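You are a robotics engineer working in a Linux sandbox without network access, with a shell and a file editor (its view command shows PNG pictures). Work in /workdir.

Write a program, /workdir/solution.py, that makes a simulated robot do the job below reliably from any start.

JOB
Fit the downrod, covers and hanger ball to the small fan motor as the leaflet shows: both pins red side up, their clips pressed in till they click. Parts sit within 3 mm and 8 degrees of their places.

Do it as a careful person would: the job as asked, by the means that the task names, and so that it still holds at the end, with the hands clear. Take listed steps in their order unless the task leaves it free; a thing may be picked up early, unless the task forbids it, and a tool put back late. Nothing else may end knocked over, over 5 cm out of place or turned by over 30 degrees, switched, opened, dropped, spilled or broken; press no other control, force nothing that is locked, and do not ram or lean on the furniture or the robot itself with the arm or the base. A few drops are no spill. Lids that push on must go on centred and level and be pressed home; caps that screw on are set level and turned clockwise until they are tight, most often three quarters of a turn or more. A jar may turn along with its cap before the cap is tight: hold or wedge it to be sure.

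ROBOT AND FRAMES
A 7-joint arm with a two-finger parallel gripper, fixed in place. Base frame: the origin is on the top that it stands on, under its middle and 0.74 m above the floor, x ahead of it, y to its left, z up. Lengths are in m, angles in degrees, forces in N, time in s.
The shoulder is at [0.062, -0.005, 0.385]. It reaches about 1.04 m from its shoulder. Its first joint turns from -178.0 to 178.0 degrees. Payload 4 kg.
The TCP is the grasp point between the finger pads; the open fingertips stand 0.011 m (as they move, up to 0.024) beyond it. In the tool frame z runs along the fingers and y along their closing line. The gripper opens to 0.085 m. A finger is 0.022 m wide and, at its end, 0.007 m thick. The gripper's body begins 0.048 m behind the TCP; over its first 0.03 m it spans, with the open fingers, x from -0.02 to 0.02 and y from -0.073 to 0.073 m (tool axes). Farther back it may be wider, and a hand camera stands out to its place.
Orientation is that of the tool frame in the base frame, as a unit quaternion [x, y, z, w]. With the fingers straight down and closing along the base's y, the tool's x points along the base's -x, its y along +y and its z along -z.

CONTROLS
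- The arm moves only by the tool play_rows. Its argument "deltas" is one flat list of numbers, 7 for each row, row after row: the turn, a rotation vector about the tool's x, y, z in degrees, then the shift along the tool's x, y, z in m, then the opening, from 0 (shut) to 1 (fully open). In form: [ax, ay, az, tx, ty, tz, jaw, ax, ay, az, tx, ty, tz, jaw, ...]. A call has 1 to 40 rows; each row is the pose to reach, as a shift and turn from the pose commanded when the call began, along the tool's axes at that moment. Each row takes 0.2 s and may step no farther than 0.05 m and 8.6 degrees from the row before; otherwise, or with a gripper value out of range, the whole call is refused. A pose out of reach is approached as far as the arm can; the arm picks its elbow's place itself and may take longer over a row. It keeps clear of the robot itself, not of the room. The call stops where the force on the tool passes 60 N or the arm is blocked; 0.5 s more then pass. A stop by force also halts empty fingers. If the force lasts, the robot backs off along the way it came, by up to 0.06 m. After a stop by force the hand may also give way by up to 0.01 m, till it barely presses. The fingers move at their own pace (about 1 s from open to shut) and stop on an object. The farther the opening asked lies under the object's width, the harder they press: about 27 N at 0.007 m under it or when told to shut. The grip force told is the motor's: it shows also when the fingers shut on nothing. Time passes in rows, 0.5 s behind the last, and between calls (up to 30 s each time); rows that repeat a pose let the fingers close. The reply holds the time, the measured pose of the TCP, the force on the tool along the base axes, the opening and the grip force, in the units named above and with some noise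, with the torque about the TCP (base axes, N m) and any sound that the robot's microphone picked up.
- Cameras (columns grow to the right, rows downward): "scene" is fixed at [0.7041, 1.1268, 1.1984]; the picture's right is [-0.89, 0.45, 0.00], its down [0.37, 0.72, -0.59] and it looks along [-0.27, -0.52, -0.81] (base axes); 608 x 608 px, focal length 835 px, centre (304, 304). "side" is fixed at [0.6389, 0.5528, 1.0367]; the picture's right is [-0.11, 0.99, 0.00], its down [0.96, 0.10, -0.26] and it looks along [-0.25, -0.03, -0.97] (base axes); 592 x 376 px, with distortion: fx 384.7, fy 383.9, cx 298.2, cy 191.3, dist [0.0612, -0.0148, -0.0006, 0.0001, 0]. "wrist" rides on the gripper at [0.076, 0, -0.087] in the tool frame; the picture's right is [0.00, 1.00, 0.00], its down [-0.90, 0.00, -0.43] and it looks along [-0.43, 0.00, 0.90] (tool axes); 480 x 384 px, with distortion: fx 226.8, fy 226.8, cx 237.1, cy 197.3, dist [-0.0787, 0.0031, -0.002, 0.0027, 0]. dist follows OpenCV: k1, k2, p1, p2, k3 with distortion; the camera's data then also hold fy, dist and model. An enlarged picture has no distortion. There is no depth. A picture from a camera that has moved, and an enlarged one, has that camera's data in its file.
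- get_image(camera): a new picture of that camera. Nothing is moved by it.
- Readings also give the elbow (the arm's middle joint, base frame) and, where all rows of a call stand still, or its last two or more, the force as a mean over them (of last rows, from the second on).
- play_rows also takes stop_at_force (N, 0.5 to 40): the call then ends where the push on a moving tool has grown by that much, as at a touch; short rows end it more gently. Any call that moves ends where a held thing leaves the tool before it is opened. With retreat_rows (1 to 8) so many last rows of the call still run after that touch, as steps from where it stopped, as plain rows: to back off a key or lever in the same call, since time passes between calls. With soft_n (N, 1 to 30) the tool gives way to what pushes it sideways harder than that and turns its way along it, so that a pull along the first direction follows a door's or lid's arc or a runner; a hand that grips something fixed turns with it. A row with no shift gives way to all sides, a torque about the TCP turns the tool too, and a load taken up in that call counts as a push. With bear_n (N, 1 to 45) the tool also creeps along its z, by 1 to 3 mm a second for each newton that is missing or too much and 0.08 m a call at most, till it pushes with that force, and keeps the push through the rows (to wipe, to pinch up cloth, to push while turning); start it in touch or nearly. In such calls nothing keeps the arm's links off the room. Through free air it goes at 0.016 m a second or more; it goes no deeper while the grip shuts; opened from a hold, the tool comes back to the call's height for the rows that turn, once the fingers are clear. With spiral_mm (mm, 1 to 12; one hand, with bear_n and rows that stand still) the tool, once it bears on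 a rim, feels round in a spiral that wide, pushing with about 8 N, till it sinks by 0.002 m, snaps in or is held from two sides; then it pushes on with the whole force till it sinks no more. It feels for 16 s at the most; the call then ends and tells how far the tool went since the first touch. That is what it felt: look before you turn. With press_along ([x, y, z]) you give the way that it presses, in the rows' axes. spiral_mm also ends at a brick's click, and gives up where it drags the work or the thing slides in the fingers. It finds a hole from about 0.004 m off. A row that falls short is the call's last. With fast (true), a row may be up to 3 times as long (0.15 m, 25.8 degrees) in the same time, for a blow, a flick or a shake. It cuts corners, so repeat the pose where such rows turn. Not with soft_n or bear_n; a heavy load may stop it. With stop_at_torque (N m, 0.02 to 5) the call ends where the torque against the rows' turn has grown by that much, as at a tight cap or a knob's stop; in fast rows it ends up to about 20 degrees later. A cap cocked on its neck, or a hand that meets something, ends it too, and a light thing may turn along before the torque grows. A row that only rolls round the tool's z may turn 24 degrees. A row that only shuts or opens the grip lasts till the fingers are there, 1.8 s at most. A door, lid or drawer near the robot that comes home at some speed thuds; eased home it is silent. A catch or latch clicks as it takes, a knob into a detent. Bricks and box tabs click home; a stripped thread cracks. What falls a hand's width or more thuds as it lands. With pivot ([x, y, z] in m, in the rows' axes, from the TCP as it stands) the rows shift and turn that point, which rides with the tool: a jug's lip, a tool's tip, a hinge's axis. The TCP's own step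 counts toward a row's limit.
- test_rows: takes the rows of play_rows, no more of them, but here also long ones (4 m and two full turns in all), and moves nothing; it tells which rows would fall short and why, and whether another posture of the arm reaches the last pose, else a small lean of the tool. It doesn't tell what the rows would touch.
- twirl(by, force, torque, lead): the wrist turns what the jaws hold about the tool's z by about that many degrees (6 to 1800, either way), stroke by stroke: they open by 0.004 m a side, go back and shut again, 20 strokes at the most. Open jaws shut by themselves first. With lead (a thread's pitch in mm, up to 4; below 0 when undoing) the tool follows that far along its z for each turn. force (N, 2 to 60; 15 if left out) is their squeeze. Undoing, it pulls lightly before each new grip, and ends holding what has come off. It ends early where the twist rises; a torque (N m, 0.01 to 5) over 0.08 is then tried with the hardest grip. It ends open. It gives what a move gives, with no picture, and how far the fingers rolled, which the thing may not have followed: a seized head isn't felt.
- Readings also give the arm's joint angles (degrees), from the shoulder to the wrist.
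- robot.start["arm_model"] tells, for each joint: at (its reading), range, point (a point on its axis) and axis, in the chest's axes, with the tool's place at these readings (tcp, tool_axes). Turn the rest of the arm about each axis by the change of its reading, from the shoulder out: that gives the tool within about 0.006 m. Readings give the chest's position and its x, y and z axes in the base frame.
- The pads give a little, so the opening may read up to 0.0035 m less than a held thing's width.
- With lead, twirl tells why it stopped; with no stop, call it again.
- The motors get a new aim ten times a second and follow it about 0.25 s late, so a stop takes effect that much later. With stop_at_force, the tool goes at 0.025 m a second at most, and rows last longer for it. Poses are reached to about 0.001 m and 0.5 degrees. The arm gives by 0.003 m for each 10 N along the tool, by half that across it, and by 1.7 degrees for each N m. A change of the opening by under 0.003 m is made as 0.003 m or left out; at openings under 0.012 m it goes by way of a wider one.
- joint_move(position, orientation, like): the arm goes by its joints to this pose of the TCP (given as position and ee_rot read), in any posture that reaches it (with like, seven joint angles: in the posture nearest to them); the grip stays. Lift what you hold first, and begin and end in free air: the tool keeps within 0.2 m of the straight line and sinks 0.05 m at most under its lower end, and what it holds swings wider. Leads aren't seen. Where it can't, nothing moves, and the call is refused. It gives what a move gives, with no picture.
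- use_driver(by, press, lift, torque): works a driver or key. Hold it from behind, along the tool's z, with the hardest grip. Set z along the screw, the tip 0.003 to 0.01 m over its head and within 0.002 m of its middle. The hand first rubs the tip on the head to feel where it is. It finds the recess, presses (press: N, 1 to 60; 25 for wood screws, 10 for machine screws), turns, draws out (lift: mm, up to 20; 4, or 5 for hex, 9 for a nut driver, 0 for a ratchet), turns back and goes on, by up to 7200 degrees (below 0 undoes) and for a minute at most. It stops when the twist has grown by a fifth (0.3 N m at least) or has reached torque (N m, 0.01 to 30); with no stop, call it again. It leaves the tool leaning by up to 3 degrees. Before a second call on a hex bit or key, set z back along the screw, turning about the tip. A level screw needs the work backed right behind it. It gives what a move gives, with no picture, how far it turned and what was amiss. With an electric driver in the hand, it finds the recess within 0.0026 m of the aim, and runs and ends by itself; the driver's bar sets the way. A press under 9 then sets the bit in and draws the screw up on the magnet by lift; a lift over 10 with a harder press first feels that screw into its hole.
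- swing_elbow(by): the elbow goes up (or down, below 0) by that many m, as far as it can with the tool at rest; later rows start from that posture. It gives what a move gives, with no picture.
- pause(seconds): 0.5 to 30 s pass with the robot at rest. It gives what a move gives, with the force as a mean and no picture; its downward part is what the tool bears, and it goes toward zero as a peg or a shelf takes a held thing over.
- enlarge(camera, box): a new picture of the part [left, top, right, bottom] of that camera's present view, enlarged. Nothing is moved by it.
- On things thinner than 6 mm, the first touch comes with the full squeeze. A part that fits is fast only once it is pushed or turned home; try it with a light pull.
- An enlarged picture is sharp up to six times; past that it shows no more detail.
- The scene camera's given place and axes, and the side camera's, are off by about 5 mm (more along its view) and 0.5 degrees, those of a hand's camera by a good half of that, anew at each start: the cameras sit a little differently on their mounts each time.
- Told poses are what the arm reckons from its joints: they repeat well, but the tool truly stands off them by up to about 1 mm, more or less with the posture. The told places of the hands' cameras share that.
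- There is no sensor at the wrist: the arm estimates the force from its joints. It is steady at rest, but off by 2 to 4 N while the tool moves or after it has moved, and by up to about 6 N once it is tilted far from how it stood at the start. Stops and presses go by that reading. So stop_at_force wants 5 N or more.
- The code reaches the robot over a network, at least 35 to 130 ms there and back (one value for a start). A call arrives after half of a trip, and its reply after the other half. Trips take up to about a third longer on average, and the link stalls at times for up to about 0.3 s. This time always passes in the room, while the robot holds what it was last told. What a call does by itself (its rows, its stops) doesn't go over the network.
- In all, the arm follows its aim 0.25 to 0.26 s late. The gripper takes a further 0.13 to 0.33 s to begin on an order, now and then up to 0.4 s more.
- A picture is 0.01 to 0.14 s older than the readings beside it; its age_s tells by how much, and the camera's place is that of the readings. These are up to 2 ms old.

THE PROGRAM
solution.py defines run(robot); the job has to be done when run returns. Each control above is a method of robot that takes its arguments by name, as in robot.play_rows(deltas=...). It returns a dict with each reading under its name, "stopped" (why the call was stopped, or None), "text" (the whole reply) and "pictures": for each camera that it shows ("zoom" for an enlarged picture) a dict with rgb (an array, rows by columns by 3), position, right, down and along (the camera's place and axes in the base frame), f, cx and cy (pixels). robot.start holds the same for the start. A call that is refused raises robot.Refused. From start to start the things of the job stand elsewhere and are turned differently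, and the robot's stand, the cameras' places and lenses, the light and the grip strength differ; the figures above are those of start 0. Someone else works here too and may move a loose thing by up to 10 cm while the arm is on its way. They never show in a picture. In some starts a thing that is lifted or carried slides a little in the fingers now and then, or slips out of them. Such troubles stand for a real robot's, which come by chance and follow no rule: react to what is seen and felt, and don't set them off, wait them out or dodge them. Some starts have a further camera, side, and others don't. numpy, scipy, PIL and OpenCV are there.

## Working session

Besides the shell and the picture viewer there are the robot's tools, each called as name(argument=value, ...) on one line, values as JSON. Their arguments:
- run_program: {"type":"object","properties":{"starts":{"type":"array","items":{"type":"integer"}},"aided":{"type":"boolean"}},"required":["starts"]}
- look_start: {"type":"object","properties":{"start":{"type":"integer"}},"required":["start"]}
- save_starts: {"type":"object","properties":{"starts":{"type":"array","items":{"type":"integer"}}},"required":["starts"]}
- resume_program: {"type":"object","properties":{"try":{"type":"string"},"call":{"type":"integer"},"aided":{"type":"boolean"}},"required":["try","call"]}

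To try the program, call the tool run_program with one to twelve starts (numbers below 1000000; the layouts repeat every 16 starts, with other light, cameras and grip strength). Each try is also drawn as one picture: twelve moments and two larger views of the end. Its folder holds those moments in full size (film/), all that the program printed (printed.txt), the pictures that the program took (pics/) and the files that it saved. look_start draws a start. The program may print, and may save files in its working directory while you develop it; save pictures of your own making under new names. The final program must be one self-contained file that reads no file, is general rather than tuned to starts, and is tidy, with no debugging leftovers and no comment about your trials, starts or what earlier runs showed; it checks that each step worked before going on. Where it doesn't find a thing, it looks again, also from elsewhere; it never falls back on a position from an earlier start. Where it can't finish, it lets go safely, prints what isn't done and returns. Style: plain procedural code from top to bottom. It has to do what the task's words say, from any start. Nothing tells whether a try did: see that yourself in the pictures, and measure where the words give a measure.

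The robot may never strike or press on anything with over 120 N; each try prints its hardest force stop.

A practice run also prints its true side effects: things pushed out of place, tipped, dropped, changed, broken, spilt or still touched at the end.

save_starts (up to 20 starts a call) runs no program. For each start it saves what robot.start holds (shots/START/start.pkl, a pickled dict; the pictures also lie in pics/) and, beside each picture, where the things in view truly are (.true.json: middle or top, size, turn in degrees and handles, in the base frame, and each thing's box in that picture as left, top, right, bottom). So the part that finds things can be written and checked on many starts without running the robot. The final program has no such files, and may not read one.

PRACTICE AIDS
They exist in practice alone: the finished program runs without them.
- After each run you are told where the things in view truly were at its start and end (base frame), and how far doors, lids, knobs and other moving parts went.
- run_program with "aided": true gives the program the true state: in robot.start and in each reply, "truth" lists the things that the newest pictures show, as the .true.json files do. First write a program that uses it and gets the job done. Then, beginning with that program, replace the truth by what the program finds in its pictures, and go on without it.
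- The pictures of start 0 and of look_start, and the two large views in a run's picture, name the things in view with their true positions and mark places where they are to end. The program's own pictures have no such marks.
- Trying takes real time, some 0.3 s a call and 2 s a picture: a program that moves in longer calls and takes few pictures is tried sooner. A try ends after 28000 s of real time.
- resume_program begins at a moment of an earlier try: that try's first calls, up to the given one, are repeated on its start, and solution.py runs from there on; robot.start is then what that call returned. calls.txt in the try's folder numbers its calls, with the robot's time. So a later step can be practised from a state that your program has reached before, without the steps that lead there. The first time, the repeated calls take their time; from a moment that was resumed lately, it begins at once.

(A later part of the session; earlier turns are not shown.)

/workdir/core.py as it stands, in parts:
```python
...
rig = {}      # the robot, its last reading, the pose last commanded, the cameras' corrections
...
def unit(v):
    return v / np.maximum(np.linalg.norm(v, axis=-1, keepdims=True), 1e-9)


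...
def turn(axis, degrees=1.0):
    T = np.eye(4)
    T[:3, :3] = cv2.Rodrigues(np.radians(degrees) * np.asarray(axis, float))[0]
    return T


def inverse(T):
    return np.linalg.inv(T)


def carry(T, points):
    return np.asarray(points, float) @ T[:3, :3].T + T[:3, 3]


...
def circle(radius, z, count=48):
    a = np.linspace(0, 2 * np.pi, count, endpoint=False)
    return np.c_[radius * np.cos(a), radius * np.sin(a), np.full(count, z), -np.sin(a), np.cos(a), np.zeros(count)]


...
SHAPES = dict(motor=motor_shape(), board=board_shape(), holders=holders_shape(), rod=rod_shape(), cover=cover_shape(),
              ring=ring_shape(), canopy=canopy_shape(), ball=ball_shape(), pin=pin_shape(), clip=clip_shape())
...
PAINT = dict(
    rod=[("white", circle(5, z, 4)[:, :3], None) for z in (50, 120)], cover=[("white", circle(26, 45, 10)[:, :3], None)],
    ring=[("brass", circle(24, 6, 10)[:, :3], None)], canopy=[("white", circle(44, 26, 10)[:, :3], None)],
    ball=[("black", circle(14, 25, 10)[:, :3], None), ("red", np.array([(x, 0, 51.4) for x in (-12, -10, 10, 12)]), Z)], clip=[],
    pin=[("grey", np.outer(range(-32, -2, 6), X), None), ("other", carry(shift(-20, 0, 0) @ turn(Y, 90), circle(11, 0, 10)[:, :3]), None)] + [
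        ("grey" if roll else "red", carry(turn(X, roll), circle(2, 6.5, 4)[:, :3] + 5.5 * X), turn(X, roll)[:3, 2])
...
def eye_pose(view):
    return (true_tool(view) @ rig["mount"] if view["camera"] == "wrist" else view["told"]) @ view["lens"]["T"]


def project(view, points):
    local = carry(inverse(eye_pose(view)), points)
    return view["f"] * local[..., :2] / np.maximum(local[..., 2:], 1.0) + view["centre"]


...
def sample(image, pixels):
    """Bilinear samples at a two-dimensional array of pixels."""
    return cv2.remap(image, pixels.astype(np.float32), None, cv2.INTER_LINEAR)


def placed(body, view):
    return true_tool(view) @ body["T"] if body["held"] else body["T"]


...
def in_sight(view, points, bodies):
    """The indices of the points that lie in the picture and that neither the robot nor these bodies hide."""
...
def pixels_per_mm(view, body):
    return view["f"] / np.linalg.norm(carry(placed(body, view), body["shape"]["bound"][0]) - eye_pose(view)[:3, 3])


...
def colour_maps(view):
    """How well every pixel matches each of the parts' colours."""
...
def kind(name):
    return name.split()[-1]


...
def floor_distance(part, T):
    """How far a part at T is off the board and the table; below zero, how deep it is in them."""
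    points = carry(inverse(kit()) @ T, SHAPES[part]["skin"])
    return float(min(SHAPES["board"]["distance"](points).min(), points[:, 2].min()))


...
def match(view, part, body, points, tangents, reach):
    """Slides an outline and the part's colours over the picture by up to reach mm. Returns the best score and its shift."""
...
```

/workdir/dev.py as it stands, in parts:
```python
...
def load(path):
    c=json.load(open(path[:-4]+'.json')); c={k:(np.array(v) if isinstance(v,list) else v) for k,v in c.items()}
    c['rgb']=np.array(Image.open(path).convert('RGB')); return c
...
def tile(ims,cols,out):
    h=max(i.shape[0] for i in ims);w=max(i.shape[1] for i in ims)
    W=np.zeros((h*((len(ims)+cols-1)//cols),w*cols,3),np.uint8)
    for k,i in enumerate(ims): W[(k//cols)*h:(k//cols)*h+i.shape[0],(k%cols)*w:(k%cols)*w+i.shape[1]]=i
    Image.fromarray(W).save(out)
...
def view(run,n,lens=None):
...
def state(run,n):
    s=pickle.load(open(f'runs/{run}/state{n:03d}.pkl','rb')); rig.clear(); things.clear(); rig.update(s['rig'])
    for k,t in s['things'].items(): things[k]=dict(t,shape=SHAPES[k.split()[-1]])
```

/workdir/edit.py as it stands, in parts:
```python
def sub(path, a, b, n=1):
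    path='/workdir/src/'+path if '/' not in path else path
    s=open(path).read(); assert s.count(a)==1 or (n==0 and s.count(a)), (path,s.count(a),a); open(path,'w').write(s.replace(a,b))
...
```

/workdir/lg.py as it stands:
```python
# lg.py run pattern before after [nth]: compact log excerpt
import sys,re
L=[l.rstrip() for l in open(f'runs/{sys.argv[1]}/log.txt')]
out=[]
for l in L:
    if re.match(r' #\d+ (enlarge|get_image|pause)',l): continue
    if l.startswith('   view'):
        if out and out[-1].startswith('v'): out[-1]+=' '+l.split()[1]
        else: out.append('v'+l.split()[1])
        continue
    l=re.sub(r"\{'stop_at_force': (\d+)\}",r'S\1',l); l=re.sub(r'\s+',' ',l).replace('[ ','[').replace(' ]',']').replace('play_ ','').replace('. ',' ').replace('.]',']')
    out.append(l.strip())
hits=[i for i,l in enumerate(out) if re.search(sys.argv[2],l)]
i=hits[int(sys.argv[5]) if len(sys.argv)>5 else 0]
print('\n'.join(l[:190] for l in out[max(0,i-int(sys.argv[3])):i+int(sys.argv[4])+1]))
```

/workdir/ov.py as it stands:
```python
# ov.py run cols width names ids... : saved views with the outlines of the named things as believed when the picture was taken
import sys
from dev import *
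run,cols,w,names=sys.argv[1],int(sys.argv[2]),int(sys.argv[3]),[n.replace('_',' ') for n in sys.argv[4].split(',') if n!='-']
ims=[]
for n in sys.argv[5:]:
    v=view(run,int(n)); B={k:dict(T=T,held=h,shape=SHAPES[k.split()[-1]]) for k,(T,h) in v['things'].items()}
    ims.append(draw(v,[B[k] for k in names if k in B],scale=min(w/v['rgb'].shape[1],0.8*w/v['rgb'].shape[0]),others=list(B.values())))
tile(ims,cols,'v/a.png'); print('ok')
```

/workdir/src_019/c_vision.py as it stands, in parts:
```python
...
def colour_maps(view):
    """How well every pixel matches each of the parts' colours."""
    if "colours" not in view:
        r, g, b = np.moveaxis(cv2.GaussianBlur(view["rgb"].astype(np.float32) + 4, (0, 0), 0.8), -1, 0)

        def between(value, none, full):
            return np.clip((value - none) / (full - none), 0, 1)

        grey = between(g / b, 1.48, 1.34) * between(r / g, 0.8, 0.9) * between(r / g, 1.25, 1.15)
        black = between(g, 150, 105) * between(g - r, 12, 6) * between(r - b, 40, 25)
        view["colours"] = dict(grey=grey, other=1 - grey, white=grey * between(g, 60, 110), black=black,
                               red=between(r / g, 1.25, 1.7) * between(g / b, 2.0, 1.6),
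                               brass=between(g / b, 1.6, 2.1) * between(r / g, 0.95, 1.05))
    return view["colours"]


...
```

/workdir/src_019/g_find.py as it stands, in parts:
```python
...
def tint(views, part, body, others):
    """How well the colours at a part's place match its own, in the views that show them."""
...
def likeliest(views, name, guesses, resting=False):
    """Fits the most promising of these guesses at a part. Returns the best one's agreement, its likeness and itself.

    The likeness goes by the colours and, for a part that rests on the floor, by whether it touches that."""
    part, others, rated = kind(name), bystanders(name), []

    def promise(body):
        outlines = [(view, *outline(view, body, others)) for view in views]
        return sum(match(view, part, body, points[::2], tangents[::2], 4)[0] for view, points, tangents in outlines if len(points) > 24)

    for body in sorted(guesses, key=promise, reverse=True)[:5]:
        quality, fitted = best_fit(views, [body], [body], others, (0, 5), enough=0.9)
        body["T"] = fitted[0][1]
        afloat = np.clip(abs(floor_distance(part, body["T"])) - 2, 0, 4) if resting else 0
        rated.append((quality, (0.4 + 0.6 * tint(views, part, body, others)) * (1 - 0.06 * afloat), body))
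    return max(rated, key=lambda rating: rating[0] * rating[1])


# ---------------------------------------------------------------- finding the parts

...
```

```bash
cd /workdir && python3 lg.py 019_start165 "DONE ball" 0 400 | grep -v "^#\|^OBSERVE" | cut -c1-170 | head -120
```

```text
DONE ball [0.1 1 0.7] [0.3 -0.4 194.8] [-0.2 0.2 0.1]
==== checkpoint ball call 475
PLAN upper pin cpu 0 None
PLAN upper pin cpu 15 ('[-26.1 -25 0] [-35 0 -90]', 'w 6 cost 58', 'place [64.4 -141.5 17.1] [-174.6 10.9 -88.6]')
>> pick upper pin
v218 219
upper pin change [-0.6 0.2 -0.4] [-0.2 -1.2 0.1] now [179.5 -203.4 7.9] [-33.4 10.7 -88.3]
v220 221
upper pin change [-0.1 0.2 0] [0.1 -0 -0.8] now [179.4 -203.3 7.7] [-33.4 10.9 -89.1]
>> lift upper pin
v222 223
upper pin change [-0.8 0.5 0.4] [-0.4 -0.9 -0.2] now [179.4 -203.5 52.9] [-32.5 10.4 -89.3]
v224 225
LIKELIEST upper pin of 36 q 0.78 colour 0.88 [0.4 2.3 -0.1] [-6.1 0.3 -2.9] cpu 4
SLID? upper pin False
>> lay_down upper pin
v226 227
upper pin change [-0.2 1.8 0.2] [0.7 0.4 1.3] now [65.7 -141.5 60.3] [-175 11.7 -87.2]
>> let_go upper pin
v228 229
LIKELIEST upper pin of 16 q 0.88 colour 0.89 [70 -142.5 15] [-174.8 -4.1 88.8] cpu 2
RECOGNISE upper pin True True [65.2 -141.6 17.2] [-174.4 10.9 -88.9] cpu 2
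PLAN upper pin cpu 0 None
PLAN upper pin cpu 8 ('[11.5 21.7 -0] [180 0 -90]', 'w 14 cost -12', 'place [84.2 -155.4 15.1] [-74.8 -4.1 88.8]')
>> pick upper pin
v230 231
upper pin change [0.4 -0.6 0.8] [-0.1 -0.1 0.9] now [69.4 -141.7 14.5] [-174.8 -4 89.7]
v232 233
upper pin change [0.2 -0 -0.1] [0.1 0 -2.2] now [69.2 -141.7 14.5] [-174.8 -4.1 87.5]
>> lift upper pin
v234 235
upper pin change [1.7 0.1 -0.2] [0.3 0.2 -1.6] now [68.2 -141.8 58.4] [-174.4 -4.3 85.9]
v236 237
LIKELIEST upper pin of 36 q 0.82 colour 0.96 [0.5 -0.9 0.1] [0.3 -0.1 -0.6] cpu 2
SLID? upper pin False
>> lay_down upper pin
v238 239
upper pin change [-0 0 0.1] [0.5 -0.2 -0.6] now [84.5 -155 60] [-75 -4.6 88.3]
>> let_go upper pin
v240 241
LIKELIEST upper pin of 16 q 0.78 colour 0.88 [87 -155.9 15] [-74.4 -7.3 90.3] cpu 2
RECOGNISE upper pin True True [84.6 -154.9 15.2] [-75 -4 89] cpu 2
PLAN upper pin cpu 0 None
PLAN upper pin cpu 3 ('[5.5 19.8 21.2] [-90 -45 180]', 'w 11 cost 24', 'place [91.2 -151.2 16.5] [-45 -6.6 -0]')
>> pick upper pin
v242 243
upper pin change [-0.9 -0.7 1.3] [-2.9 -0.5 -2.4] now [85.5 -155.4 14.2] [-74.9 -4.4 88]
v244 245
upper pin change [0 0.2 0.4] [0 -0 -0.2] now [85.1 -155.5 14.4] [-74.9 -4.4 87.8]
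>> lift upper pin
v246 247
upper pin change [-0.1 0.2 0.2] [-0.8 0.4 0.1] now [85.6 -155.4 59.1] [-74.4 -3.3 88]
>> lay_down upper pin
v248 249
upper pin change [0.1 -0.2 -1.2] [0.3 0.5 0.6] now [92.2 -151.6 60.6] [-44.6 -6.1 0.4]
v250 251
LIKELIEST upper pin of 72 q 0.83 colour 0.74 [-0 -0.1 -0.6] [0 0.1 0.4] cpu 4
SLID? upper pin False
>> let_go upper pin
v252 253
LIKELIEST upper pin of 16 q 0.87 colour 0.96 [93.4 -152.4 17] [-44.5 -5.4 179.9] cpu 2
RECOGNISE upper pin True True [90.7 -151.9 16] [-45.1 -6.5 0] cpu 2
PLAN upper pin cpu 0 None
PLAN upper pin cpu 41 ('[11.5 -0 -21.7] [0 0 -0]', 'w 12 cost -12', 'place [95.3 -135.7 16] [15.5 -5.4 179.9]')
>> pick upper pin
v254 255
upper pin change [-0.6 0.1 0.7] [-0.1 -0.6 -0.4] now [92.9 -152.1 16.2] [-44.4 -4.8 179.4]
v256 257
upper pin change [-0.6 0.1 0.4] [0.1 0.1 -0.8] now [92.4 -151.8 15.8] [-44.4 -4.9 178.6]
>> lift upper pin
v258 259
upper pin change [-1 -0.3 -1.1] [-0.4 0.6 -2] now [92.7 -151.9 61.5] [-44 -5.5 176.2]
>> lay_down upper pin
v260 261
upper pin change [-0.2 0.2 0.3] [0.2 -0.3 1] now [96.1 -135.7 60.5] [15 -5.2 -179]
>> let_go upper pin
v262 263
LIKELIEST upper pin of 16 q 0.90 colour 0.90 [97.6 -136.1 15.4] [15.3 -5.4 179.7] cpu 1
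RECOGNISE upper pin True True [95.6 -135.7 15.6] [15.6 -5.4 179.9] cpu 2
PLAN upper pin cpu 0 None
PLAN upper pin cpu 24 ('[-26.1 -0 -24] [180 -35 0]', 'w 6 cost 58', 'place [80 -140 20] [-165.6 90 159.4]')
>> pick upper pin
v264 265
upper pin change [-0.7 -0.5 0.2] [0.1 0 0.6] now [96.7 -135.8 15.2] [15.2 -5.5 -179.6]
v266 267
upper pin change [-0.2 0.1 -0] [0.1 0.6 0.2] now [96.5 -135.9 15.1] [15.1 -6.1 -179.4]
>> lift upper pin
v268 269
upper pin change [0.5 0.1 -0.5] [0 -0.4 -0.6] now [97.3 -135.8 59.9] [14.8 -5.8 -179.8]
v270 271
LIKELIEST upper pin of 36 q 0.85 colour 0.88 [0.4 0.1 0] [0.2 0.2 -0.1] cpu 2
SLID? upper pin False
>> lay_down upper pin
REFUSED joint_move it found no way there; nothing moved [-21 71 -1 71 -59 67 139]
v272 273
upper pin change [-0 -0.1 -0.2] [-0.1 0.1 0.4] now [81.1 -140.8 65.2] [84 89.8 49.4]
>> let_go upper pin
v274 275
LIKELIEST upper pin of 16 q 0.88 colour 0.80 [81.4 -141.8 20] [-1.5 89.3 142.9] cpu 1
RECOGNISE upper pin True True [79.7 -140.9 20] [-79.2 89.8 -114.3] cpu 2
PLAN upper pin cpu 0 None
PLAN upper pin cpu 5 ('[-26.1 0 24] [0 -35 180]', 'w 6 cost 58', 'place [95.3 -135.9 16.5] [15 -6.6 0]')
>> pick upper pin
v276 277
upper pin change [0.4 -0.9 1] [-0.2 -0 -0.6] now [80.1 -141.7 19.6] [10.8 89.4 154.5]
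v278 279
upper pin change [0.1 0.1 -0.4] [0 0.1 -0] now [80.4 -141.5 19.6] [11.8 89.3 155.5]
>> lift upper pin
v280 281
upper pin change [-0.6 0.1 0.3] [-0.3 -0.1 0.4] now [80 -140.9 64.2] [57.5 89.7 -158.7]
>> lay_down upper pin
REFUSED joint_move it found no way there; nothing moved [-14 60 -1 92 -73 40 138]
v282 283
upper pin change [0.2 -0.1 -1] [0 1.5 0.5] now [96.9 -135.4 60.7] [15.1 -5.2 0.5]
>> let_go upper pin
v284 285
LIKELIEST upper pin of 16 q 0.87 colour 0.90 [97 -136.7 15.5] [15.5 -5.4 179.8] cpu 1
RECOGNISE upper pin True True [95.1 -136.5 16.8] [15.3 -6.2 -0.3] cpu 2
PLAN upper pin cpu 0 None
PLAN upper pin cpu 26 ('[-26.1 -0 -24] [180 -35 0]', 'w 6 cost 58', 'place [80 -140 20] [-165.6 90 159.4]')
```

```bash
cd /workdir && rm -f v/a.png && python3 ov.py 019_start165 4 380 - 228 229 240 241 248 249 252 253 262 263 274 275 && echo done
```

```text
ok
done
```

View /workdir/v/a.png

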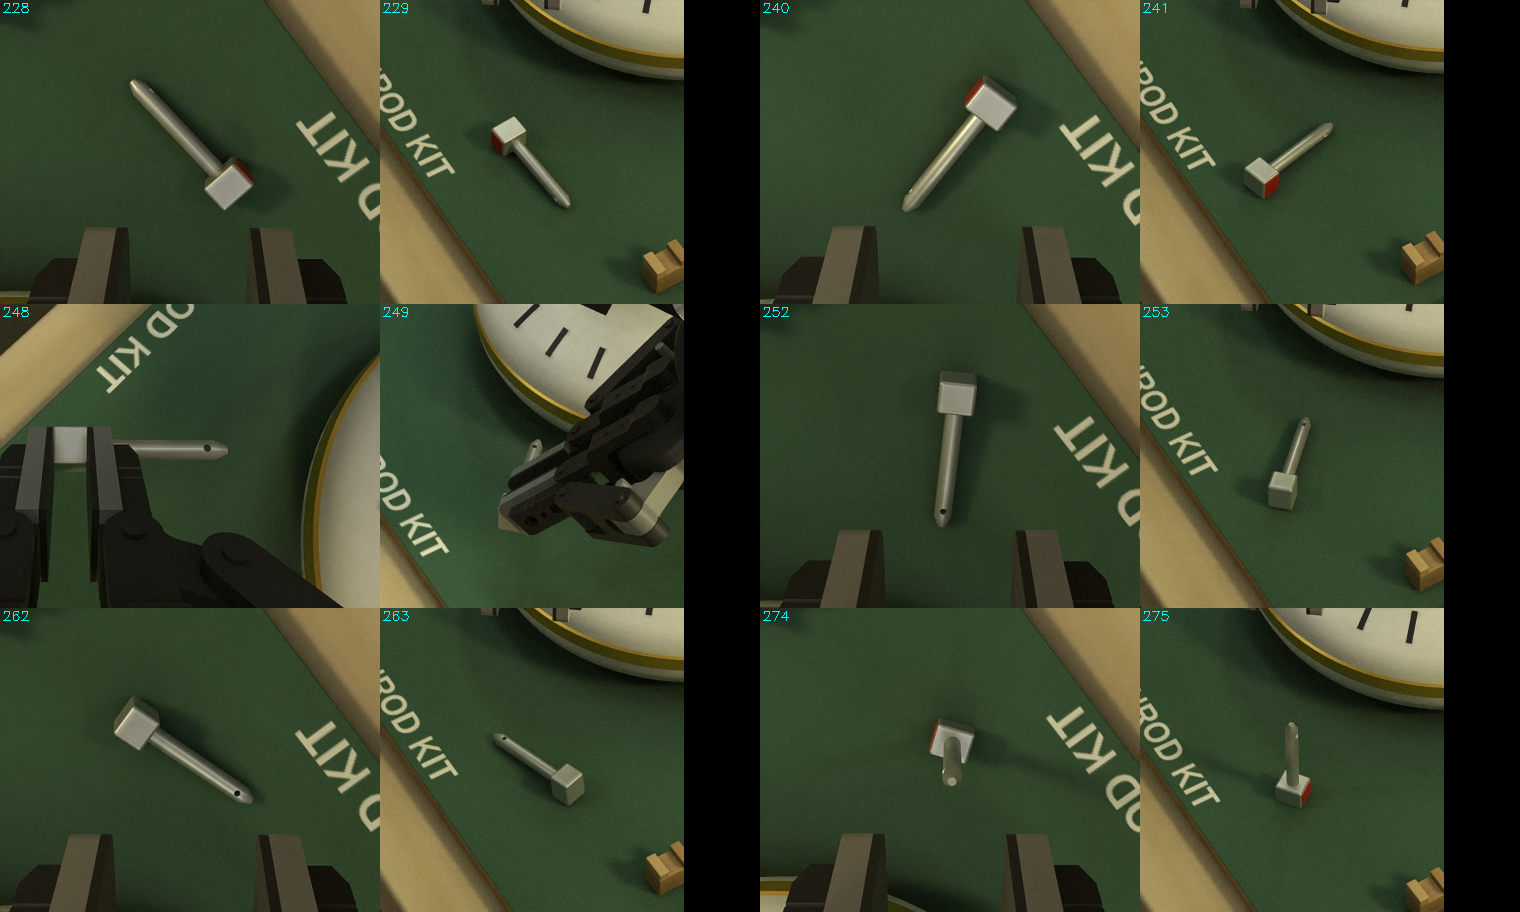

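```bash
cd /workdir && cat dev.py && cat > t/red1.py <<'EOF'
from dev import *
import sys
ims=[]
for n in (228,229,240,241,274,275):
    v=view('019_start165',n); rgb=cv2.GaussianBlur(v['rgb'].astype(np.float32)+4,(0,0),0.8)
    r,g,b=np.moveaxis(rgb,-1,0); m=(r/g>1.8)
    print(n,m.sum(),np.median(rgb[m],axis=0),'red map',colour_maps(v)['red'][m].mean())
EOF
python3 -m t.red1
```

```text
import json,numpy as np,cv2
from PIL import Image
def load(path):
    c=json.load(open(path[:-4]+'.json')); c={k:(np.array(v) if isinstance(v,list) else v) for k,v in c.items()}
    c['rgb']=np.array(Image.open(path).convert('RGB')); return c
def pr(c,P):
    d=np.array(P)-c['position']; z=d@c['along']
    return np.stack([c['f']*(d@c['right'])/z+c['cx']-.5,c['f']*(d@c['down'])/z+c['cy']-.5],-1)
def rect(c,O,ex,ey,xr,yr,res=0.1,grid=5,shift=(0,0)):
    """rectified picture on a plane, mm grid"""
    xs=np.arange(xr[0],xr[1],res); ys=np.arange(yr[1],yr[0],-res)
    X,Y=np.meshgrid(xs,ys); P=np.array(O)+(X[...,None]*np.array(ex)+Y[...,None]*np.array(ey))/1000
    uv=(pr(c,P)+shift).astype(np.float32); im=cv2.remap(c['rgb'],uv[...,0],uv[...,1],cv2.INTER_CUBIC)
    ov=im.copy()
    for x in range(int(np.ceil(xr[0]/grid))*grid,int(xr[1]),grid):
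        u=int(round((x-xr[0])/res)); cv2.line(ov,(u,0),(u,len(ys)),(0,255,255),1); 
    for y in range(int(np.ceil(yr[0]/grid))*grid,int(yr[1]),grid):
        v=int(round((yr[1]-y)/res)); cv2.line(ov,(0,v),(len(xs),v),(0,255,255),1)
    im=cv2.addWeighted(im,.75,ov,.25,0)
    for x in range(int(np.ceil(xr[0]/grid))*grid,int(xr[1]),grid): cv2.putText(im,str(x),(int((x-xr[0])/res)+1,10),0,.35,(255,0,255))
    for y in range(int(np.ceil(yr[0]/grid))*grid,int(yr[1]),grid): cv2.putText(im,str(y),(0,int((yr[1]-y)/res)-1),0,.35,(255,0,255))
    return im
def tile(ims,cols,out):
    h=max(i.shape[0] for i in ims);w=max(i.shape[1] for i in ims)
    W=np.zeros((h*((len(ims)+cols-1)//cols),w*cols,3),np.uint8)
    for k,i in enumerate(ims): W[(k//cols)*h:(k//cols)*h+i.shape[0],(k%cols)*w:(k%cols)*w+i.shape[1]]=i
    Image.fromarray(W).save(out)
import pickle,core
from core import *
np.set_printoptions(precision=2,suppress=True,linewidth=200)
def lenses(): return dict(wrist=estimate(np.eye(4),[3,3,4,.3,.3,.3]),scene=estimate(np.eye(4),[5,5,10,.5,.5,.5]))
def view(run,n,lens=None):
    d=pickle.load(open(f'runs/{run}/view{n:03d}.pkl','rb')); p=d['picture']; p['rgb']=cv2.imdecode(p['rgb'],1)
    if lens is None:
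        lens=lenses()
        for k in lens: lens[k]['T']=d['lens'][k]
    if 'arm' not in rig: set_up(types.SimpleNamespace(start=pickle.load(open('shots/0/start.pkl','rb'))))
    if 'arm' in d: rig['arm']=d['arm']
    rig['joints']=d['joints'] if 'joints' in d else (postures(d['tool'],np.zeros(7)) or [np.zeros(7)])[0]
    rig.update(tool=d['tool'],width=d['width'],mount=d['mount'],lens=lens,drift=d.get('drift',np.eye(4)))
    v=make_view(p,d['camera']); v.update(id=n,things=d['things'],truth=d['truth'],call=d['call'],reading=d['tool']); return v
def draw(v,bodies=(),scale=1,others=(),text='',crop=None):
    im=cv2.resize(v['rgb'],None,fx=scale,fy=scale,interpolation=cv2.INTER_CUBIC if scale>1 else cv2.INTER_AREA)
    for b in bodies:
        P,T=outline(v,b,[o for o in others if o is not b])
        for u in (project(v,carry(placed(b,v),P))+.5)*scale-.5: im[min(int(round(u[1])),im.shape[0]-1),min(int(round(u[0])),im.shape[1]-1)]=(255,0,255)
    if crop: im=np.ascontiguousarray(im[int(crop[1]*scale):int(crop[3]*scale),int(crop[0]*scale):int(crop[2]*scale)])
    cv2.putText(im,f"{v.get('id','')} {text}",(2,12),0,.45,(0,255,255)); return im
def pt(T): return '%s %s'%(np.round(T[:3,3],2),np.round(Rotation.from_matrix(T[:3,:3]).as_euler('ZYX',degrees=True),2))
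from scipy.spatial import cKDTree
from scipy.optimize import least_squares
def refine(pairs,unknowns,par,rebuild,reaches=(6,4,3,2),others=(),psig=2.0):
    """joint fit of poses and shape parameters; rebuild(par) resets the bodies' shapes"""
    keys=list(par); p00=np.array([par[k] for k in keys],float)
    for reach in reaches:
        rebuild(par); obs=[]; pairs=[(v,b) for v,b in pairs if len(outline(v,b,[o for o in others if o is not b])[0])>3]
        for v,b in pairs:
            P,T=outline(v,b,[o for o in others if o is not b]); px,n=pixels_and_normals(v,b,P,T); o,c=nearest_edges(v,px,n,reach)
            obs.append((P,T,px+o[:,None]*n,n,np.sqrt(c)))
        T0=[u['T'].copy() for u in unknowns]; last=[None]
        def res(x):
            if last[0] is None or np.any(last[0]!=x[:len(keys)]):
                par.update(zip(keys,x)); rebuild(par); last[0]=x[:len(keys)].copy()
            out=[(x[:len(keys)]-p00)/psig]
            for i,u in enumerate(unknowns):
                d=x[len(keys)+6*i:][:6]; u['T']=T0[i]@shift(d[:3])@turn(d[3:]); E=inverse(u['prior'])@u['T']; out.append(np.r_[E[:3,3],turn_vector(E)]/u['spread'])
            for (v,b),(P,T,t,n,c) in zip(pairs,obs):
                Q,U=edges_from(b['shape'],carry(inverse(placed(b,v)),eye_pose(v)[:3,3]))
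                j=cKDTree(np.c_[Q,3*U]).query(np.c_[P,3*T])[1]
                Q=Q[j]+U[j]*np.sum((P-Q[j])*U[j],1)[:,None]
                r=np.sum((project(v,carry(placed(b,v),Q))-t)*n,1); s=0.4*reach
                out.append(c*r/np.sqrt(1+(r/s)**2))
            return np.concatenate(out)
        x=np.r_[[par[k] for k in keys],np.zeros(6*len(unknowns))]
        for it in range(3):
            r=res(x); J=np.array([(res(x+0.004*e)-r)/0.004 for e in np.eye(len(x))]).T
            d=np.linalg.lstsq(J,-r,rcond=None)[0]
            x=min((x+a*d for a in (0,.1,.3,.6,1)),key=lambda y:np.sum(res(y)**2))
        res(x)
    print({k:round(float(v),2) for k,v in par.items()},np.array([support(v,b,others) for v,b in pairs]))

import types,glob
def truth_of(n):
    tr={}
    for f in sorted(glob.glob(f'shots/{n}/pics/*.true.json')):
        for t in json.load(open(f))['things']: tr[(t['name'],tuple(t['centre']))]=t
    return list(tr.values())
def true_things(tr):
    out={}
    rod=[t for t in tr if 'short' in t['name']][0]
    K=shift(rod['centre'][0]*1000,rod['centre'][1]*1000,0)@turn(Z,rod['yaw']-25)@shift(-175,-65,0)
    for n in ('motor','board','holders'): out[n]=estimate(K,[1,1,.4,.05,.05,.3],SHAPES[n])
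    k=0
    for t in tr:
        n=t['name'].split()[-1].replace('downrod','rod'); T=shift(np.array(t['centre'])*1000)@turn(Z,t['yaw'])
        if n=='pin':
            k+=1; R=turn(Y,-t['tilt']) if t['tilt']<60 else turn(Y,-5)@turn(X,90)
            out['pin %d'%k]=estimate(T@R@shift(16,0,0),[1]*6,SHAPES['pin'])
        elif n in ('rod','cover','ring','canopy','ball'):
            if t['tilt']>2: T=shift(T[:3,3])@turn(K[:3,0],t['tilt'])
            out[n]=estimate(T@shift(0,0,-SHAPES[n]['bound'][0][2]),[1]*6,SHAPES[n])
    for i,(x,y) in enumerate(CLIP_BLOCKS): out['clip %d'%(i+1)]=estimate(K@shift(x,y-3.5,13.2)@turn(X,1.),[1]*6,SHAPES['clip'])
    return out
def world(n):
    st=pickle.load(open(f'shots/{n}/start.pkl','rb')); set_up(types.SimpleNamespace(start=st)); things.update(true_things(truth_of(n))); return st
def state(run,n):
    s=pickle.load(open(f'runs/{run}/state{n:03d}.pkl','rb')); rig.clear(); things.clear(); rig.update(s['rig'])
    for k,t in s['things'].items(): things[k]=dict(t,shape=SHAPES[k.split()[-1]])
228 157 [62.66 28.25 14.82] red map 0.41374168
229 520 [59.46 19.95 10.21] red map 0.31725383
240 197 [114.15  44.08  24.2 ] red map 0.47676322
241 746 [110.19  26.42  12.08] red map 0.1768576
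274 17 [106.29  57.1   36.89] red map 1.0
275 416 [111.13  34.75  17.84] red map 0.29237965
```

```bash
cd /workdir && ls runs | tr '\n' ' ' | cut -c1-1500; echo; ls runs/019_start154 | head -5; ls runs/019_start154 | wc -l; df -h /workdir | tail -1; ls shots | tr '\n' ' '; cat t/smoke.py
```

```text
002_start11 004_start1 005_start1 006_start0 007_start0 007_start2 008_start6 009_start6 010_start6 011_start0 011_start2 011_start5 012_start1 012_start10 012_start11 012_start12 012_start14 012_start15 012_start3 012_start4 012_start5 012_start7 012_start8 012_start9 013_start0 013_start12 013_start15 013_start5 013_start7 013_start8 014_start11 014_start4 014_start9 015_start101 015_start102 015_start103 015_start104 015_start106 015_start108 015_start109 015_start111 015_start96 015_start97 015_start98 015_start99 016_start112 016_start113 016_start114 016_start115 016_start117 016_start119 016_start120 016_start122 016_start124 016_start125 016_start126 016_start127 017_start128 017_start129 017_start130 017_start131 017_start132 017_start133 017_start134 017_start135 017_start136 017_start137 017_start140 017_start143 019_start154 019_start155 019_start157 019_start158 019_start160 019_start162 019_start164 019_start165 019_start167 019_start169 019_start172 019_start175 020_start175 

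calls.txt
film
film.png
log.txt
pics
283
/dev/vda        252G  8.5G   73G  11% /
0 1 10 1000 1001 1002 1003 11 12 13 14 15 16 17 18 19 2 20 21 3 37 4 5 5004 5005 53 6 7 70006 70007 8 9 # offline re-run of all recognitions of some runs on their stored views
import sys,re
from dev import *
import core,glob
for run in sys.argv[1:]:
  state(run,int(sorted(glob.glob(f'runs/{run}/state*.pkl'))[0][-7:-4])); LENS=rig['lens']
  L=open(f'runs/{run}/log.txt').read().split('\n')
  for i,l in enumerate(L):
    if l.startswith('RECOGNISE') and 'None' not in l:
        ids=[int(x.split()[1]) for x in L[i-8:i] if x.startswith('   view')][-2:]
        vs=[view(run,n,LENS) for n in ids]; vs[1]['drift']=vs[0]['drift']
        things.clear()
        for k,(T,h) in vs[0]['things'].items(): things[k]=estimate(T,[1]*6,SHAPES[kind(k)],h)
        core.both_cameras=lambda *a: vs
        name,old,fallen=re.match(r'RECOGNISE (.*?) (True|False) (True|False)',l).groups(); nums=[float(x) for x in re.findall(r'-?\d+\.\d*',l)][:6]
        T=shift(nums[:3]); T[:3,:3]=Rotation.from_euler('ZYX',nums[3:],degrees=True).as_matrix()
        r=core.recognise(name,kit()@T,fallen=='True')
        if 'pin' in name or str(r)!=old: print(run[-3:],ids[0],name,old,L[i-1].split(' q ')[-1][:70],'->',r,*((pt((inverse(kit())@things[name]['T'])), '%.2f fd %.1f'%(things[name]['quality'],floor_distance(kind(name),things[name]['T']))) if r else ''))
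```

```bash
cd /workdir && cat > t/col1.py <<'EOF'
# colour statistics of the parts over saved runs
from dev import *
import glob,re,sys
rows=[]
for d in sorted(glob.glob('runs/01[5679]_*')):
    run=d.split('/')[1]
    try: L=open(d+'/log.txt').read().split('\n')
    except: continue
    ids=[]
    for i,l in enumerate(L):
        m=re.match(r'OBSERVE ok \[\'(.*?)\'.*?\] (\d\.\d\d)',l)
        if m and float(m.group(2))>0.8:
            vs=[int(x.split()[1]) for x in L[max(0,i-8):i] if x.startswith('   view')][-2:]
            ids.append((m.group(1),vs))
    cnt={}
    for name,vs in ids:
        k=kind(name)
        if k not in ('pin','cover','ring','ball','canopy','rod'): continue
        cnt[k]=cnt.get(k,0)+1
        if cnt[k]>(14 if k=='pin' else 3): continue
        for n in vs:
            try: v=view(run,n)
            except Exception as e: continue
            B={a:dict(T=T,held=h,shape=SHAPES[a.split()[-1]]) for a,(T,h) in v['things'].items()}
            if name not in B: continue
            b=B[name]; rgb=cv2.GaussianBlur(v['rgb'].astype(np.float32)+4,(0,0),0.8)
            for j,(colour,P,facing) in enumerate(PAINT[k]):
                T=placed(b,v); s=unit(carry(inverse(T),eye_pose(v)[:3,3]))
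                if facing is not None and s@facing<0.3: continue
                Q=carry(T,P); Q=Q[in_sight(v,Q,[o for a,o in B.items() if a!=name])]
                if len(Q)>=len(P)*0.7:
                    c=np.median(sample(rgb,project(v,Q)[None])[0],axis=0)
                    rows.append((run,v['camera'],k,colour,j,n,*c))
pickle.dump(rows,open('v/colours.pkl','wb')); print(len(rows))
EOF
time python3 -m t.col1
```

```text
2003
real	0m52.584s
user	0m48.010s
sys	0m3.374s
```

```bash
cd /workdir && cat > t/col2.py <<'EOF'
import pickle,numpy as np,cv2
from PIL import Image
rows=pickle.load(open('v/colours.pkl','rb'))
W=700
im=np.full((W,2*W,3),255,np.uint8)
cols={('pin','red'):(255,0,0),('pin','grey'):(90,90,90),('pin','other'):(0,170,0),('cover','white'):(0,0,255),('canopy','white'):(0,0,255),('rod','white'):(0,200,255),('ring','brass'):(230,160,0),('ball','black'):(0,0,0),('ball','red'):(255,0,255)}
for run,cam,k,c,j,n,r,g,b in rows:
    x=int((np.log(r/g)+0.7)/2.6*W)+(W if cam=='scene' else 0); y=int(W-(np.log(g/b)+0.5)/2.0*W)
    cv2.circle(im,(x,y),2,cols[k,c],-1)
for o in (0,W):
  for v in (0.6,0.8,1,1.25,1.5,2,3,4,5):
    x=int((np.log(v)+0.7)/2.6*W)+o; cv2.line(im,(x,0),(x,W),(200,200,200)); cv2.putText(im,str(v),(x+2,W-4),0,.4,(0,0,0))
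    y=int(W-(np.log(v)+0.5)/2.0*W); cv2.line(im,(o,y),(o+W,y),(200,200,200)); cv2.putText(im,str(v),(o+2,y-2),0,.4,(0,0,0))
Image.fromarray(im).save('v/a.png'); print('ok')
EOF
rm -f v/a.png; python3 -m t.col2
```

```text
ok
```

View /workdir/v/a.png

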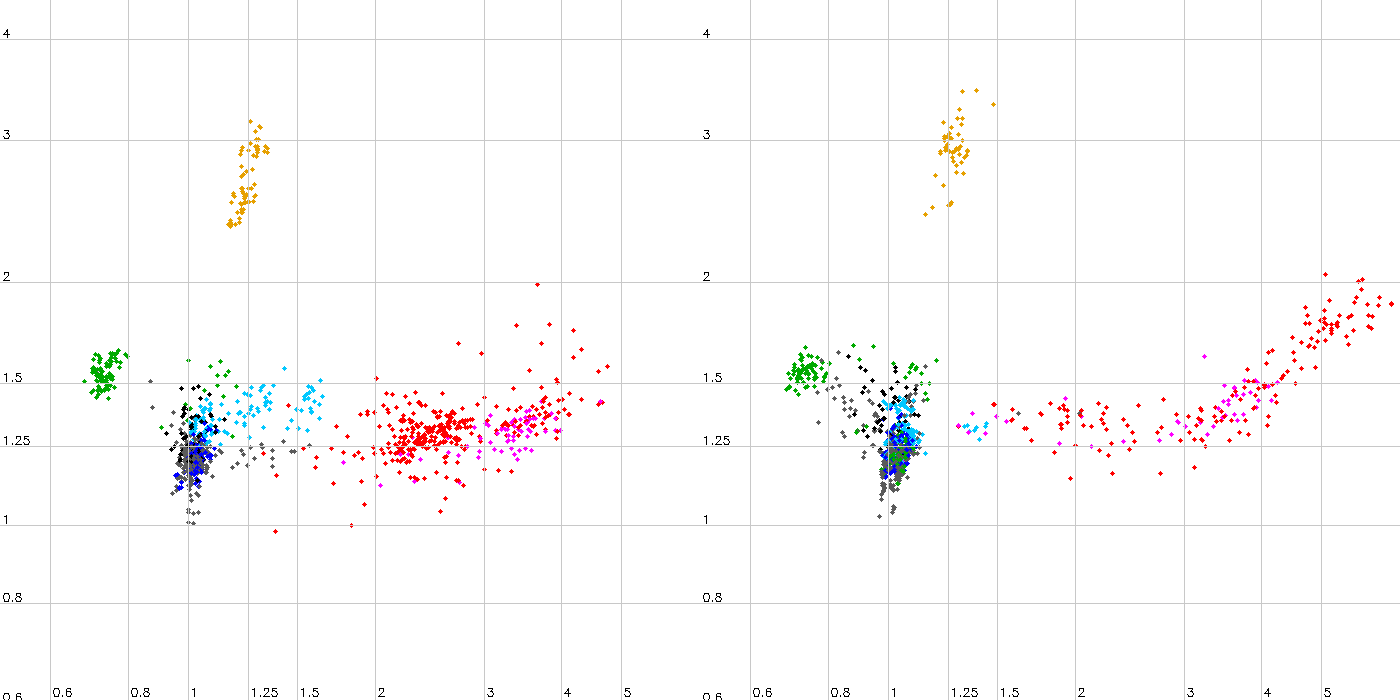

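```bash
cd /workdir && cat edit.py && python3 - <<'EOF'
from edit import *
sub('c_vision.py','red=between(r / g, 1.25, 1.7) * between(g / b, 2.0, 1.6),','red=between(r / g, 1.25, 1.7) * between((g - b) / np.maximum(r - b, 1), 0.46, 0.34),')
sub('g_find.py','''        body["T"] = fitted[0][1]
        afloat = np.clip(abs(floor_distance(part, body["T"])) - 2, 0, 4) if resting else 0
        rated.append((quality, (0.4 + 0.6 * tint(views, part, body, others)) * (1 - 0.06 * afloat), body))
''','''        body["T"] = fitted[0][1]
        colours, flipped = tint(views, part, body, others), dict(body, T=body["T"] @ turn(X, 180))
        if part == "pin" and tint(views, part, flipped, others) > colours + 0.02:   # only the red face tells these apart
            body, colours = flipped, tint(views, part, flipped, others)
        afloat = np.clip(abs(floor_distance(part, body["T"])) - 2, 0, 4) if resting else 0
        rated.append((quality, (0.4 + 0.6 * colours) * (1 - 0.06 * afloat), body))
''')
EOF
./build.sh t/full.py && time python3 -m t.smoke 019_start165 019_start169 019_start154 017_start133 2>&1 | cut -c1-230
```

```text
def sub(path, a, b, n=1):
    path='/workdir/src/'+path if '/' not in path else path
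    s=open(path).read(); assert s.count(a)==1 or (n==0 and s.count(a)), (path,s.count(a),a); open(path,'w').write(s.replace(a,b))
def redef(path, name, text):
    """replace a top-level function"""
    import re
    path='/workdir/src/'+path; s=open(path).read()
    m=re.search(r'^def %s\(.*?(?=^\S|\Z)'%name, s, re.S|re.M); 
    a=s.index('def %s('%name); m=re.compile(r'\n(?=\S)').search(s,a+4); b=m.end() if m else len(s)
    open(path,'w').write(s[:a]+(text.strip('\n')+('\n\n\n' if m else '\n') if text else '')+s[b:])
165 18 lower pin True 0.94 colour 0.87 [238.2 107.2  15.9] [-12.4  -6.   -0.9] cpu 3 -> True [238.21 107.24  15.93] [-12.35  -5.99  -0.88] 0.94 fd -0.2
165 20 upper pin True 0.80 colour 0.88 [ 180.2 -203.4    8. ] [-34.6  10.9 -88.6] cpu 4 -> True [ 180.24 -203.44    7.97] [-34.65  10.93 -88.61] 0.80 fd -0.2
165 55 lower pin True 0.92 colour 0.92 [  84.2 -156.7   15.8] [-85.3  -6.1   0.4] cpu 1 -> True [  84.17 -156.73   15.85] [-85.29  -6.07   0.48] 0.92 fd -0.3
165 228 upper pin True 0.88 colour 0.89 [  70.  -142.5   15. ] [-174.8   -4.1   88.8] cpu 2 -> True [  69.97 -142.44   15.09] [-174.85   -4.07  -90.24] 0.88 fd 0.1
165 240 upper pin True 0.78 colour 0.88 [  87.  -155.9   15. ] [-74.4  -7.3  90.3] cpu 2 -> True [  86.69 -155.7    15.25] [-75.    -4.66 -89.38] 0.87 fd 0.1
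165 252 upper pin True 0.87 colour 0.96 [  93.4 -152.4   17. ] [-44.5  -5.4 179.9] cpu 2 -> True [  93.37 -152.41   16.97] [-44.48  -5.44 179.86] 0.87 fd 1.0
165 262 upper pin True 0.90 colour 0.90 [  97.6 -136.1   15.4] [ 15.3  -5.4 179.7] cpu 1 -> True [  97.55 -136.08   15.44] [ 15.3   -5.44 179.74] 0.90 fd -0.6
165 274 upper pin True 0.88 colour 0.80 [  81.4 -141.8   20. ] [ -1.5  89.3 142.9] cpu 1 -> True [  81.43 -141.78   20.01] [ -1.55  89.32 142.83] 0.88 fd -0.1
165 284 upper pin True 0.87 colour 0.90 [  97.  -136.7   15.5] [ 15.5  -5.4 179.8] cpu 1 -> True [  96.98 -136.65   15.48] [ 15.54  -5.39 179.77] 0.87 fd -0.5
165 296 upper pin True 0.88 colour 0.81 [  81.9 -140.6   20.1] [ -5.1  89.3 139.2] cpu 2 -> True [  81.86 -140.62   20.08] [ -5.22  89.31 139.  ] 0.88 fd -0.0
165 305 upper pin True 0.87 colour 0.95 [ 108.3 -113.3   15.6] [158.2  -4.   89.1] cpu 3 -> True [ 108.31 -113.26   15.56] [158.23  -3.98  89.06] 0.87 fd 0.5
165 317 upper pin True 0.91 colour 0.88 [  84.4 -156.    15.2] [-81.5  -4.5  89.1] cpu 2 -> True [  84.33 -156.03   15.5 ] [-81.72  -4.62 -88.5 ] 0.93 fd 0.3
165 327 upper pin True 0.87 colour 0.96 [  94.1 -152.4   17.1] [ -44.3   -5.5 -179.9] cpu 2 -> True [  94.13 -152.42   17.06] [ -44.3    -5.53 -179.89] 0.87 fd 1.1
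165 337 upper pin True 0.89 colour 0.91 [  97.9 -136.4   15.5] [ 15.5  -5.4 179.8] cpu 2 -> True [  97.9  -136.37   15.54] [ 15.51  -5.37 179.81] 0.89 fd -0.4
165 349 upper pin True 0.90 colour 0.77 [  81.7 -140.9   20.1] [ -6.5  89.3 137.7] cpu 2 -> True [  81.67 -140.9    20.07] [ -6.52  89.32 137.72] 0.90 fd -0.0
165 359 upper pin True 0.88 colour 0.91 [  97.6 -135.7   15.5] [ 14.9  -5.5 179.8] cpu 2 -> True [  97.56 -135.68   15.49] [ 14.9   -5.49 179.79] 0.88 fd -0.5
165 371 upper pin True 0.88 colour 0.80 [  81.3 -140.6   19.8] [ -5.4  89.3 138.3] cpu 2 -> True [  81.28 -140.57   19.79] [ -5.99  89.26 137.75] 0.88 fd -0.3
165 381 upper pin True 0.89 colour 0.90 [  97.  -136.4   15.5] [ 15.   -5.4 179.7] cpu 2 -> True [  96.96 -136.34   15.48] [ 14.96  -5.36 179.72] 0.89 fd -0.5
165 393 upper pin True 0.89 colour 0.78 [  81.9 -140.2   20. ] [ -7.4  89.3 136.1] cpu 3 -> True [  81.88 -140.24   20.03] [ -7.43  89.29 136.08] 0.89 fd -0.1
165 403 upper pin True 0.89 colour 0.91 [  97.5 -136.6   15.5] [ 15.   -5.4 179.8] cpu 1 -> True [  97.49 -136.63   15.5 ] [ 14.98  -5.37 179.8 ] 0.89 fd -0.5
165 415 upper pin True 0.88 colour 0.79 [  81.6 -139.9   20. ] [ -6.9  89.2 136.7] cpu 2 -> True [  81.58 -139.89   20.03] [ -6.86  89.25 136.71] 0.88 fd -0.1
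165 425 upper pin True 0.90 colour 0.90 [  96.8 -136.2   15.6] [ 15.1  -5.4 179.8] cpu 2 -> True [  96.8  -136.19   15.55] [ 15.13  -5.38 179.85] 0.90 fd -0.4
165 437 upper pin True 0.89 colour 0.79 [  81.2 -140.7   19.9] [ -5.8  89.3 138. ] cpu 3 -> True [  81.21 -140.68   19.96] [ -5.63  89.28 138.24] 0.89 fd -0.2
169 18 lower pin False 0.59 colour 0.84 [ -30.1 -185.3   21.9] [-175.7  -14.3 -177.3] cpu 5 -> False
169 20 upper pin False 0.55 colour 0.86 [ -26.5 -184.2   20.5] [-175.6  -15.4 -178.2] cpu 5 -> False
169 27 lower pin True 0.81 colour 0.91 [-107.3 -193.1   10.7] [-74.8  -2.1   0.6] cpu 4 -> True [-107.27 -193.07   10.86] [-75.04  -1.5    0.55] 0.87 fd -2.2
169 29 upper pin False 0.56 colour 0.81 [-101.2 -196.9   14.1] [-174.8   -7.3   -2.3] cpu 3 -> False
169 32 upper pin False 0.64 colour 0.89 [ -37.8 -180.3   17. ] [-178.    -5.9   -0. ] cpu 5 -> False
169 34 upper pin False 0.54 colour 0.81 [-100.8 -197.7   12. ] [-166.2   -1.4    4.5] cpu 4 -> False
169 36 upper pin False 0.49 colour 0.82 [-100.4 -197.8   14.1] [-165.9   -3.3    0.7] cpu 4 -> False
169 38 upper pin False 0.85 colour 0.94 [-107.3 -193.2   12.5] [-74.5  -2.9   0.3] cpu 6 -> False
169 42 upper pin True 0.73 colour 0.84 [ -38.8 -180.3   16.8] [-177.9  -12.1   -3.6] cpu 4 -> True [ -38.44 -180.04   16.17] [-177.93   -7.57   -3.86] 0.68 fd -1.0
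169 67 lower pin True 0.87 colour 0.94 [-106.8 -201.1    9.3] [-78.   14.9   0.7] cpu 4 -> True [-106.83 -201.11    9.28] [-78.    15.     0.76] 0.87 fd -0.4
154 18 lower pin True 0.85 colour 0.86 [ 115.4 -206.5    7.8] [-131.     9.6   -0.7] cpu 5 -> True [ 115.42 -206.45    7.84] [-130.96    9.61   -0.68] 0.85 fd -1.0
154 20 upper pin False 0.47 colour 0.85 [ -65.3 -192.8   22.8] [-153.7  -19.4  -90.7] cpu 5 -> False
154 22 upper pin False 0.53 colour 0.79 [ -80.  -201.1   12.2] [26.  -8.2 93.4] cpu 4 -> False
154 24 upper pin False 0.53 colour 0.74 [ -74.1 -198.     9.1] [-155.7   17.9  -96.4] cpu 3 -> False
154 31 upper pin True 0.92 colour 0.92 [ -79.6 -134.1   15.5] [154.5  -5.8   0.2] cpu 2 -> True [ -79.65 -134.12   15.69] [154.49  -5.84   0.21] 0.92 fd -0.3
133 18 lower pin True 0.94 colour 0.92 [237.1 109.8   9.6] [-12.1  -5.7  -0.9] cpu 2 -> True [238.18 107.66  15.54] [-12.46  -6.15  -0.57] 0.96 fd -0.7
133 20 upper pin True 0.82 colour 0.91 [238.  106.5  18.8] [-9.5  2.2  1.3] cpu 2 -> False
133 53 lower pin True 0.91 colour 0.97 [  82.2 -156.1   16.4] [-85.2  -6.6   0.6] cpu 2 -> True [  82.2  -156.12   16.41] [-85.21  -6.6    0.62] 0.91 fd -0.1
133 187 upper pin True 0.91 colour 0.95 [ 179.7 -203.7    7.4] [-33.4  10.4 -88.8] cpu 5 -> True [ 179.73 -203.69    7.39] [-33.42  10.37 -88.57] 0.91 fd -0.7
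real	2m28.481s
user	2m28.231s
sys	0m0.284s
```

```bash
cd /workdir && cat > t/red2.py <<'EOF'
from dev import *
import sys,glob
run='019_start165'
state(run,475); LENS=rig['lens']; ims=[]
for n in (274,296,305,20):
    vs=[view(run,k,LENS) for k in (n,n+1)]
    nxt=view(run,n+2,LENS); T=nxt['things']['upper pin'][0]
    for v in vs:
        b=dict(T=T,shape=SHAPES['pin'],held=False)
        s=unit(carry(inverse(T),eye_pose(v)[:3,3]))
        c=project(v,carry(T,[5.5,0,0])); r=16*pixels_per_mm(v,b); k=150/r
        M=np.array([[k,0,150-k*c[0]],[0,k,150-k*c[1]]]); im=cv2.warpAffine(v['rgb'],M,(300,300),flags=cv2.INTER_CUBIC)
        for colour,P,f in PAINT['pin'][2:]:
            px=project(v,carry(T,P)); 
            print(v['id'],colour,'facing %.2f'%(s@f),'red %.2f grey %.2f'%tuple(sample(colour_maps(v)[q],px[None]).mean() for q in ('red','grey')))
            if s@f>0.1:
                for u in px: cv2.circle(im,tuple((M@[*u,1]).astype(int).tolist()),2,(255,0,255) if colour=='red' else (0,255,255),-1)
        ims.append(im)
tile(ims,4,'v/a.png')
EOF
rm -f v/a.png; python3 -m t.red2
```

```text
274 red facing -0.08 red 0.00 grey 1.00
274 grey facing -0.25 red 0.00 grey 0.69
274 grey facing 0.08 red 0.24 grey 0.19
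274 grey facing 0.25 red 0.00 grey 0.13
275 red facing -0.26 red 0.00 grey 1.00
275 grey facing -0.57 red 0.00 grey 0.80
275 grey facing 0.26 red 1.00 grey 0.00
275 grey facing 0.57 red 0.00 grey 0.08
296 red facing -0.08 red 0.00 grey 1.00
296 grey facing -0.25 red 0.00 grey 0.64
296 grey facing 0.08 red 0.07 grey 0.34
296 grey facing 0.25 red 0.00 grey 0.14
297 red facing -0.26 red 0.00 grey 1.00
297 grey facing -0.57 red 0.00 grey 0.87
297 grey facing 0.26 red 1.00 grey 0.00
297 grey facing 0.57 red 0.00 grey 0.07
305 red facing -0.07 red 0.00 grey 1.00
305 grey facing -0.99 red 0.00 grey 1.00
305 grey facing 0.07 red 0.26 grey 0.08
305 grey facing 0.99 red 0.00 grey 1.00
306 red facing -0.11 red 0.00 grey 0.88
306 grey facing -0.83 red 0.00 grey 0.80
306 grey facing 0.11 red 0.90 grey 0.00
306 grey facing 0.83 red 0.00 grey 1.00
20 red facing 0.35 red 0.95 grey 0.00
20 grey facing 0.90 red 0.00 grey 1.00
20 grey facing -0.35 red 0.00 grey 1.00
20 grey facing -0.90 red 0.00 grey 0.93
21 red facing 0.07 red 0.06 grey 0.55
21 grey facing 0.93 red 0.00 grey 1.00
21 grey facing -0.07 red 0.00 grey 1.00
21 grey facing -0.93 red 0.00 grey 0.75
```

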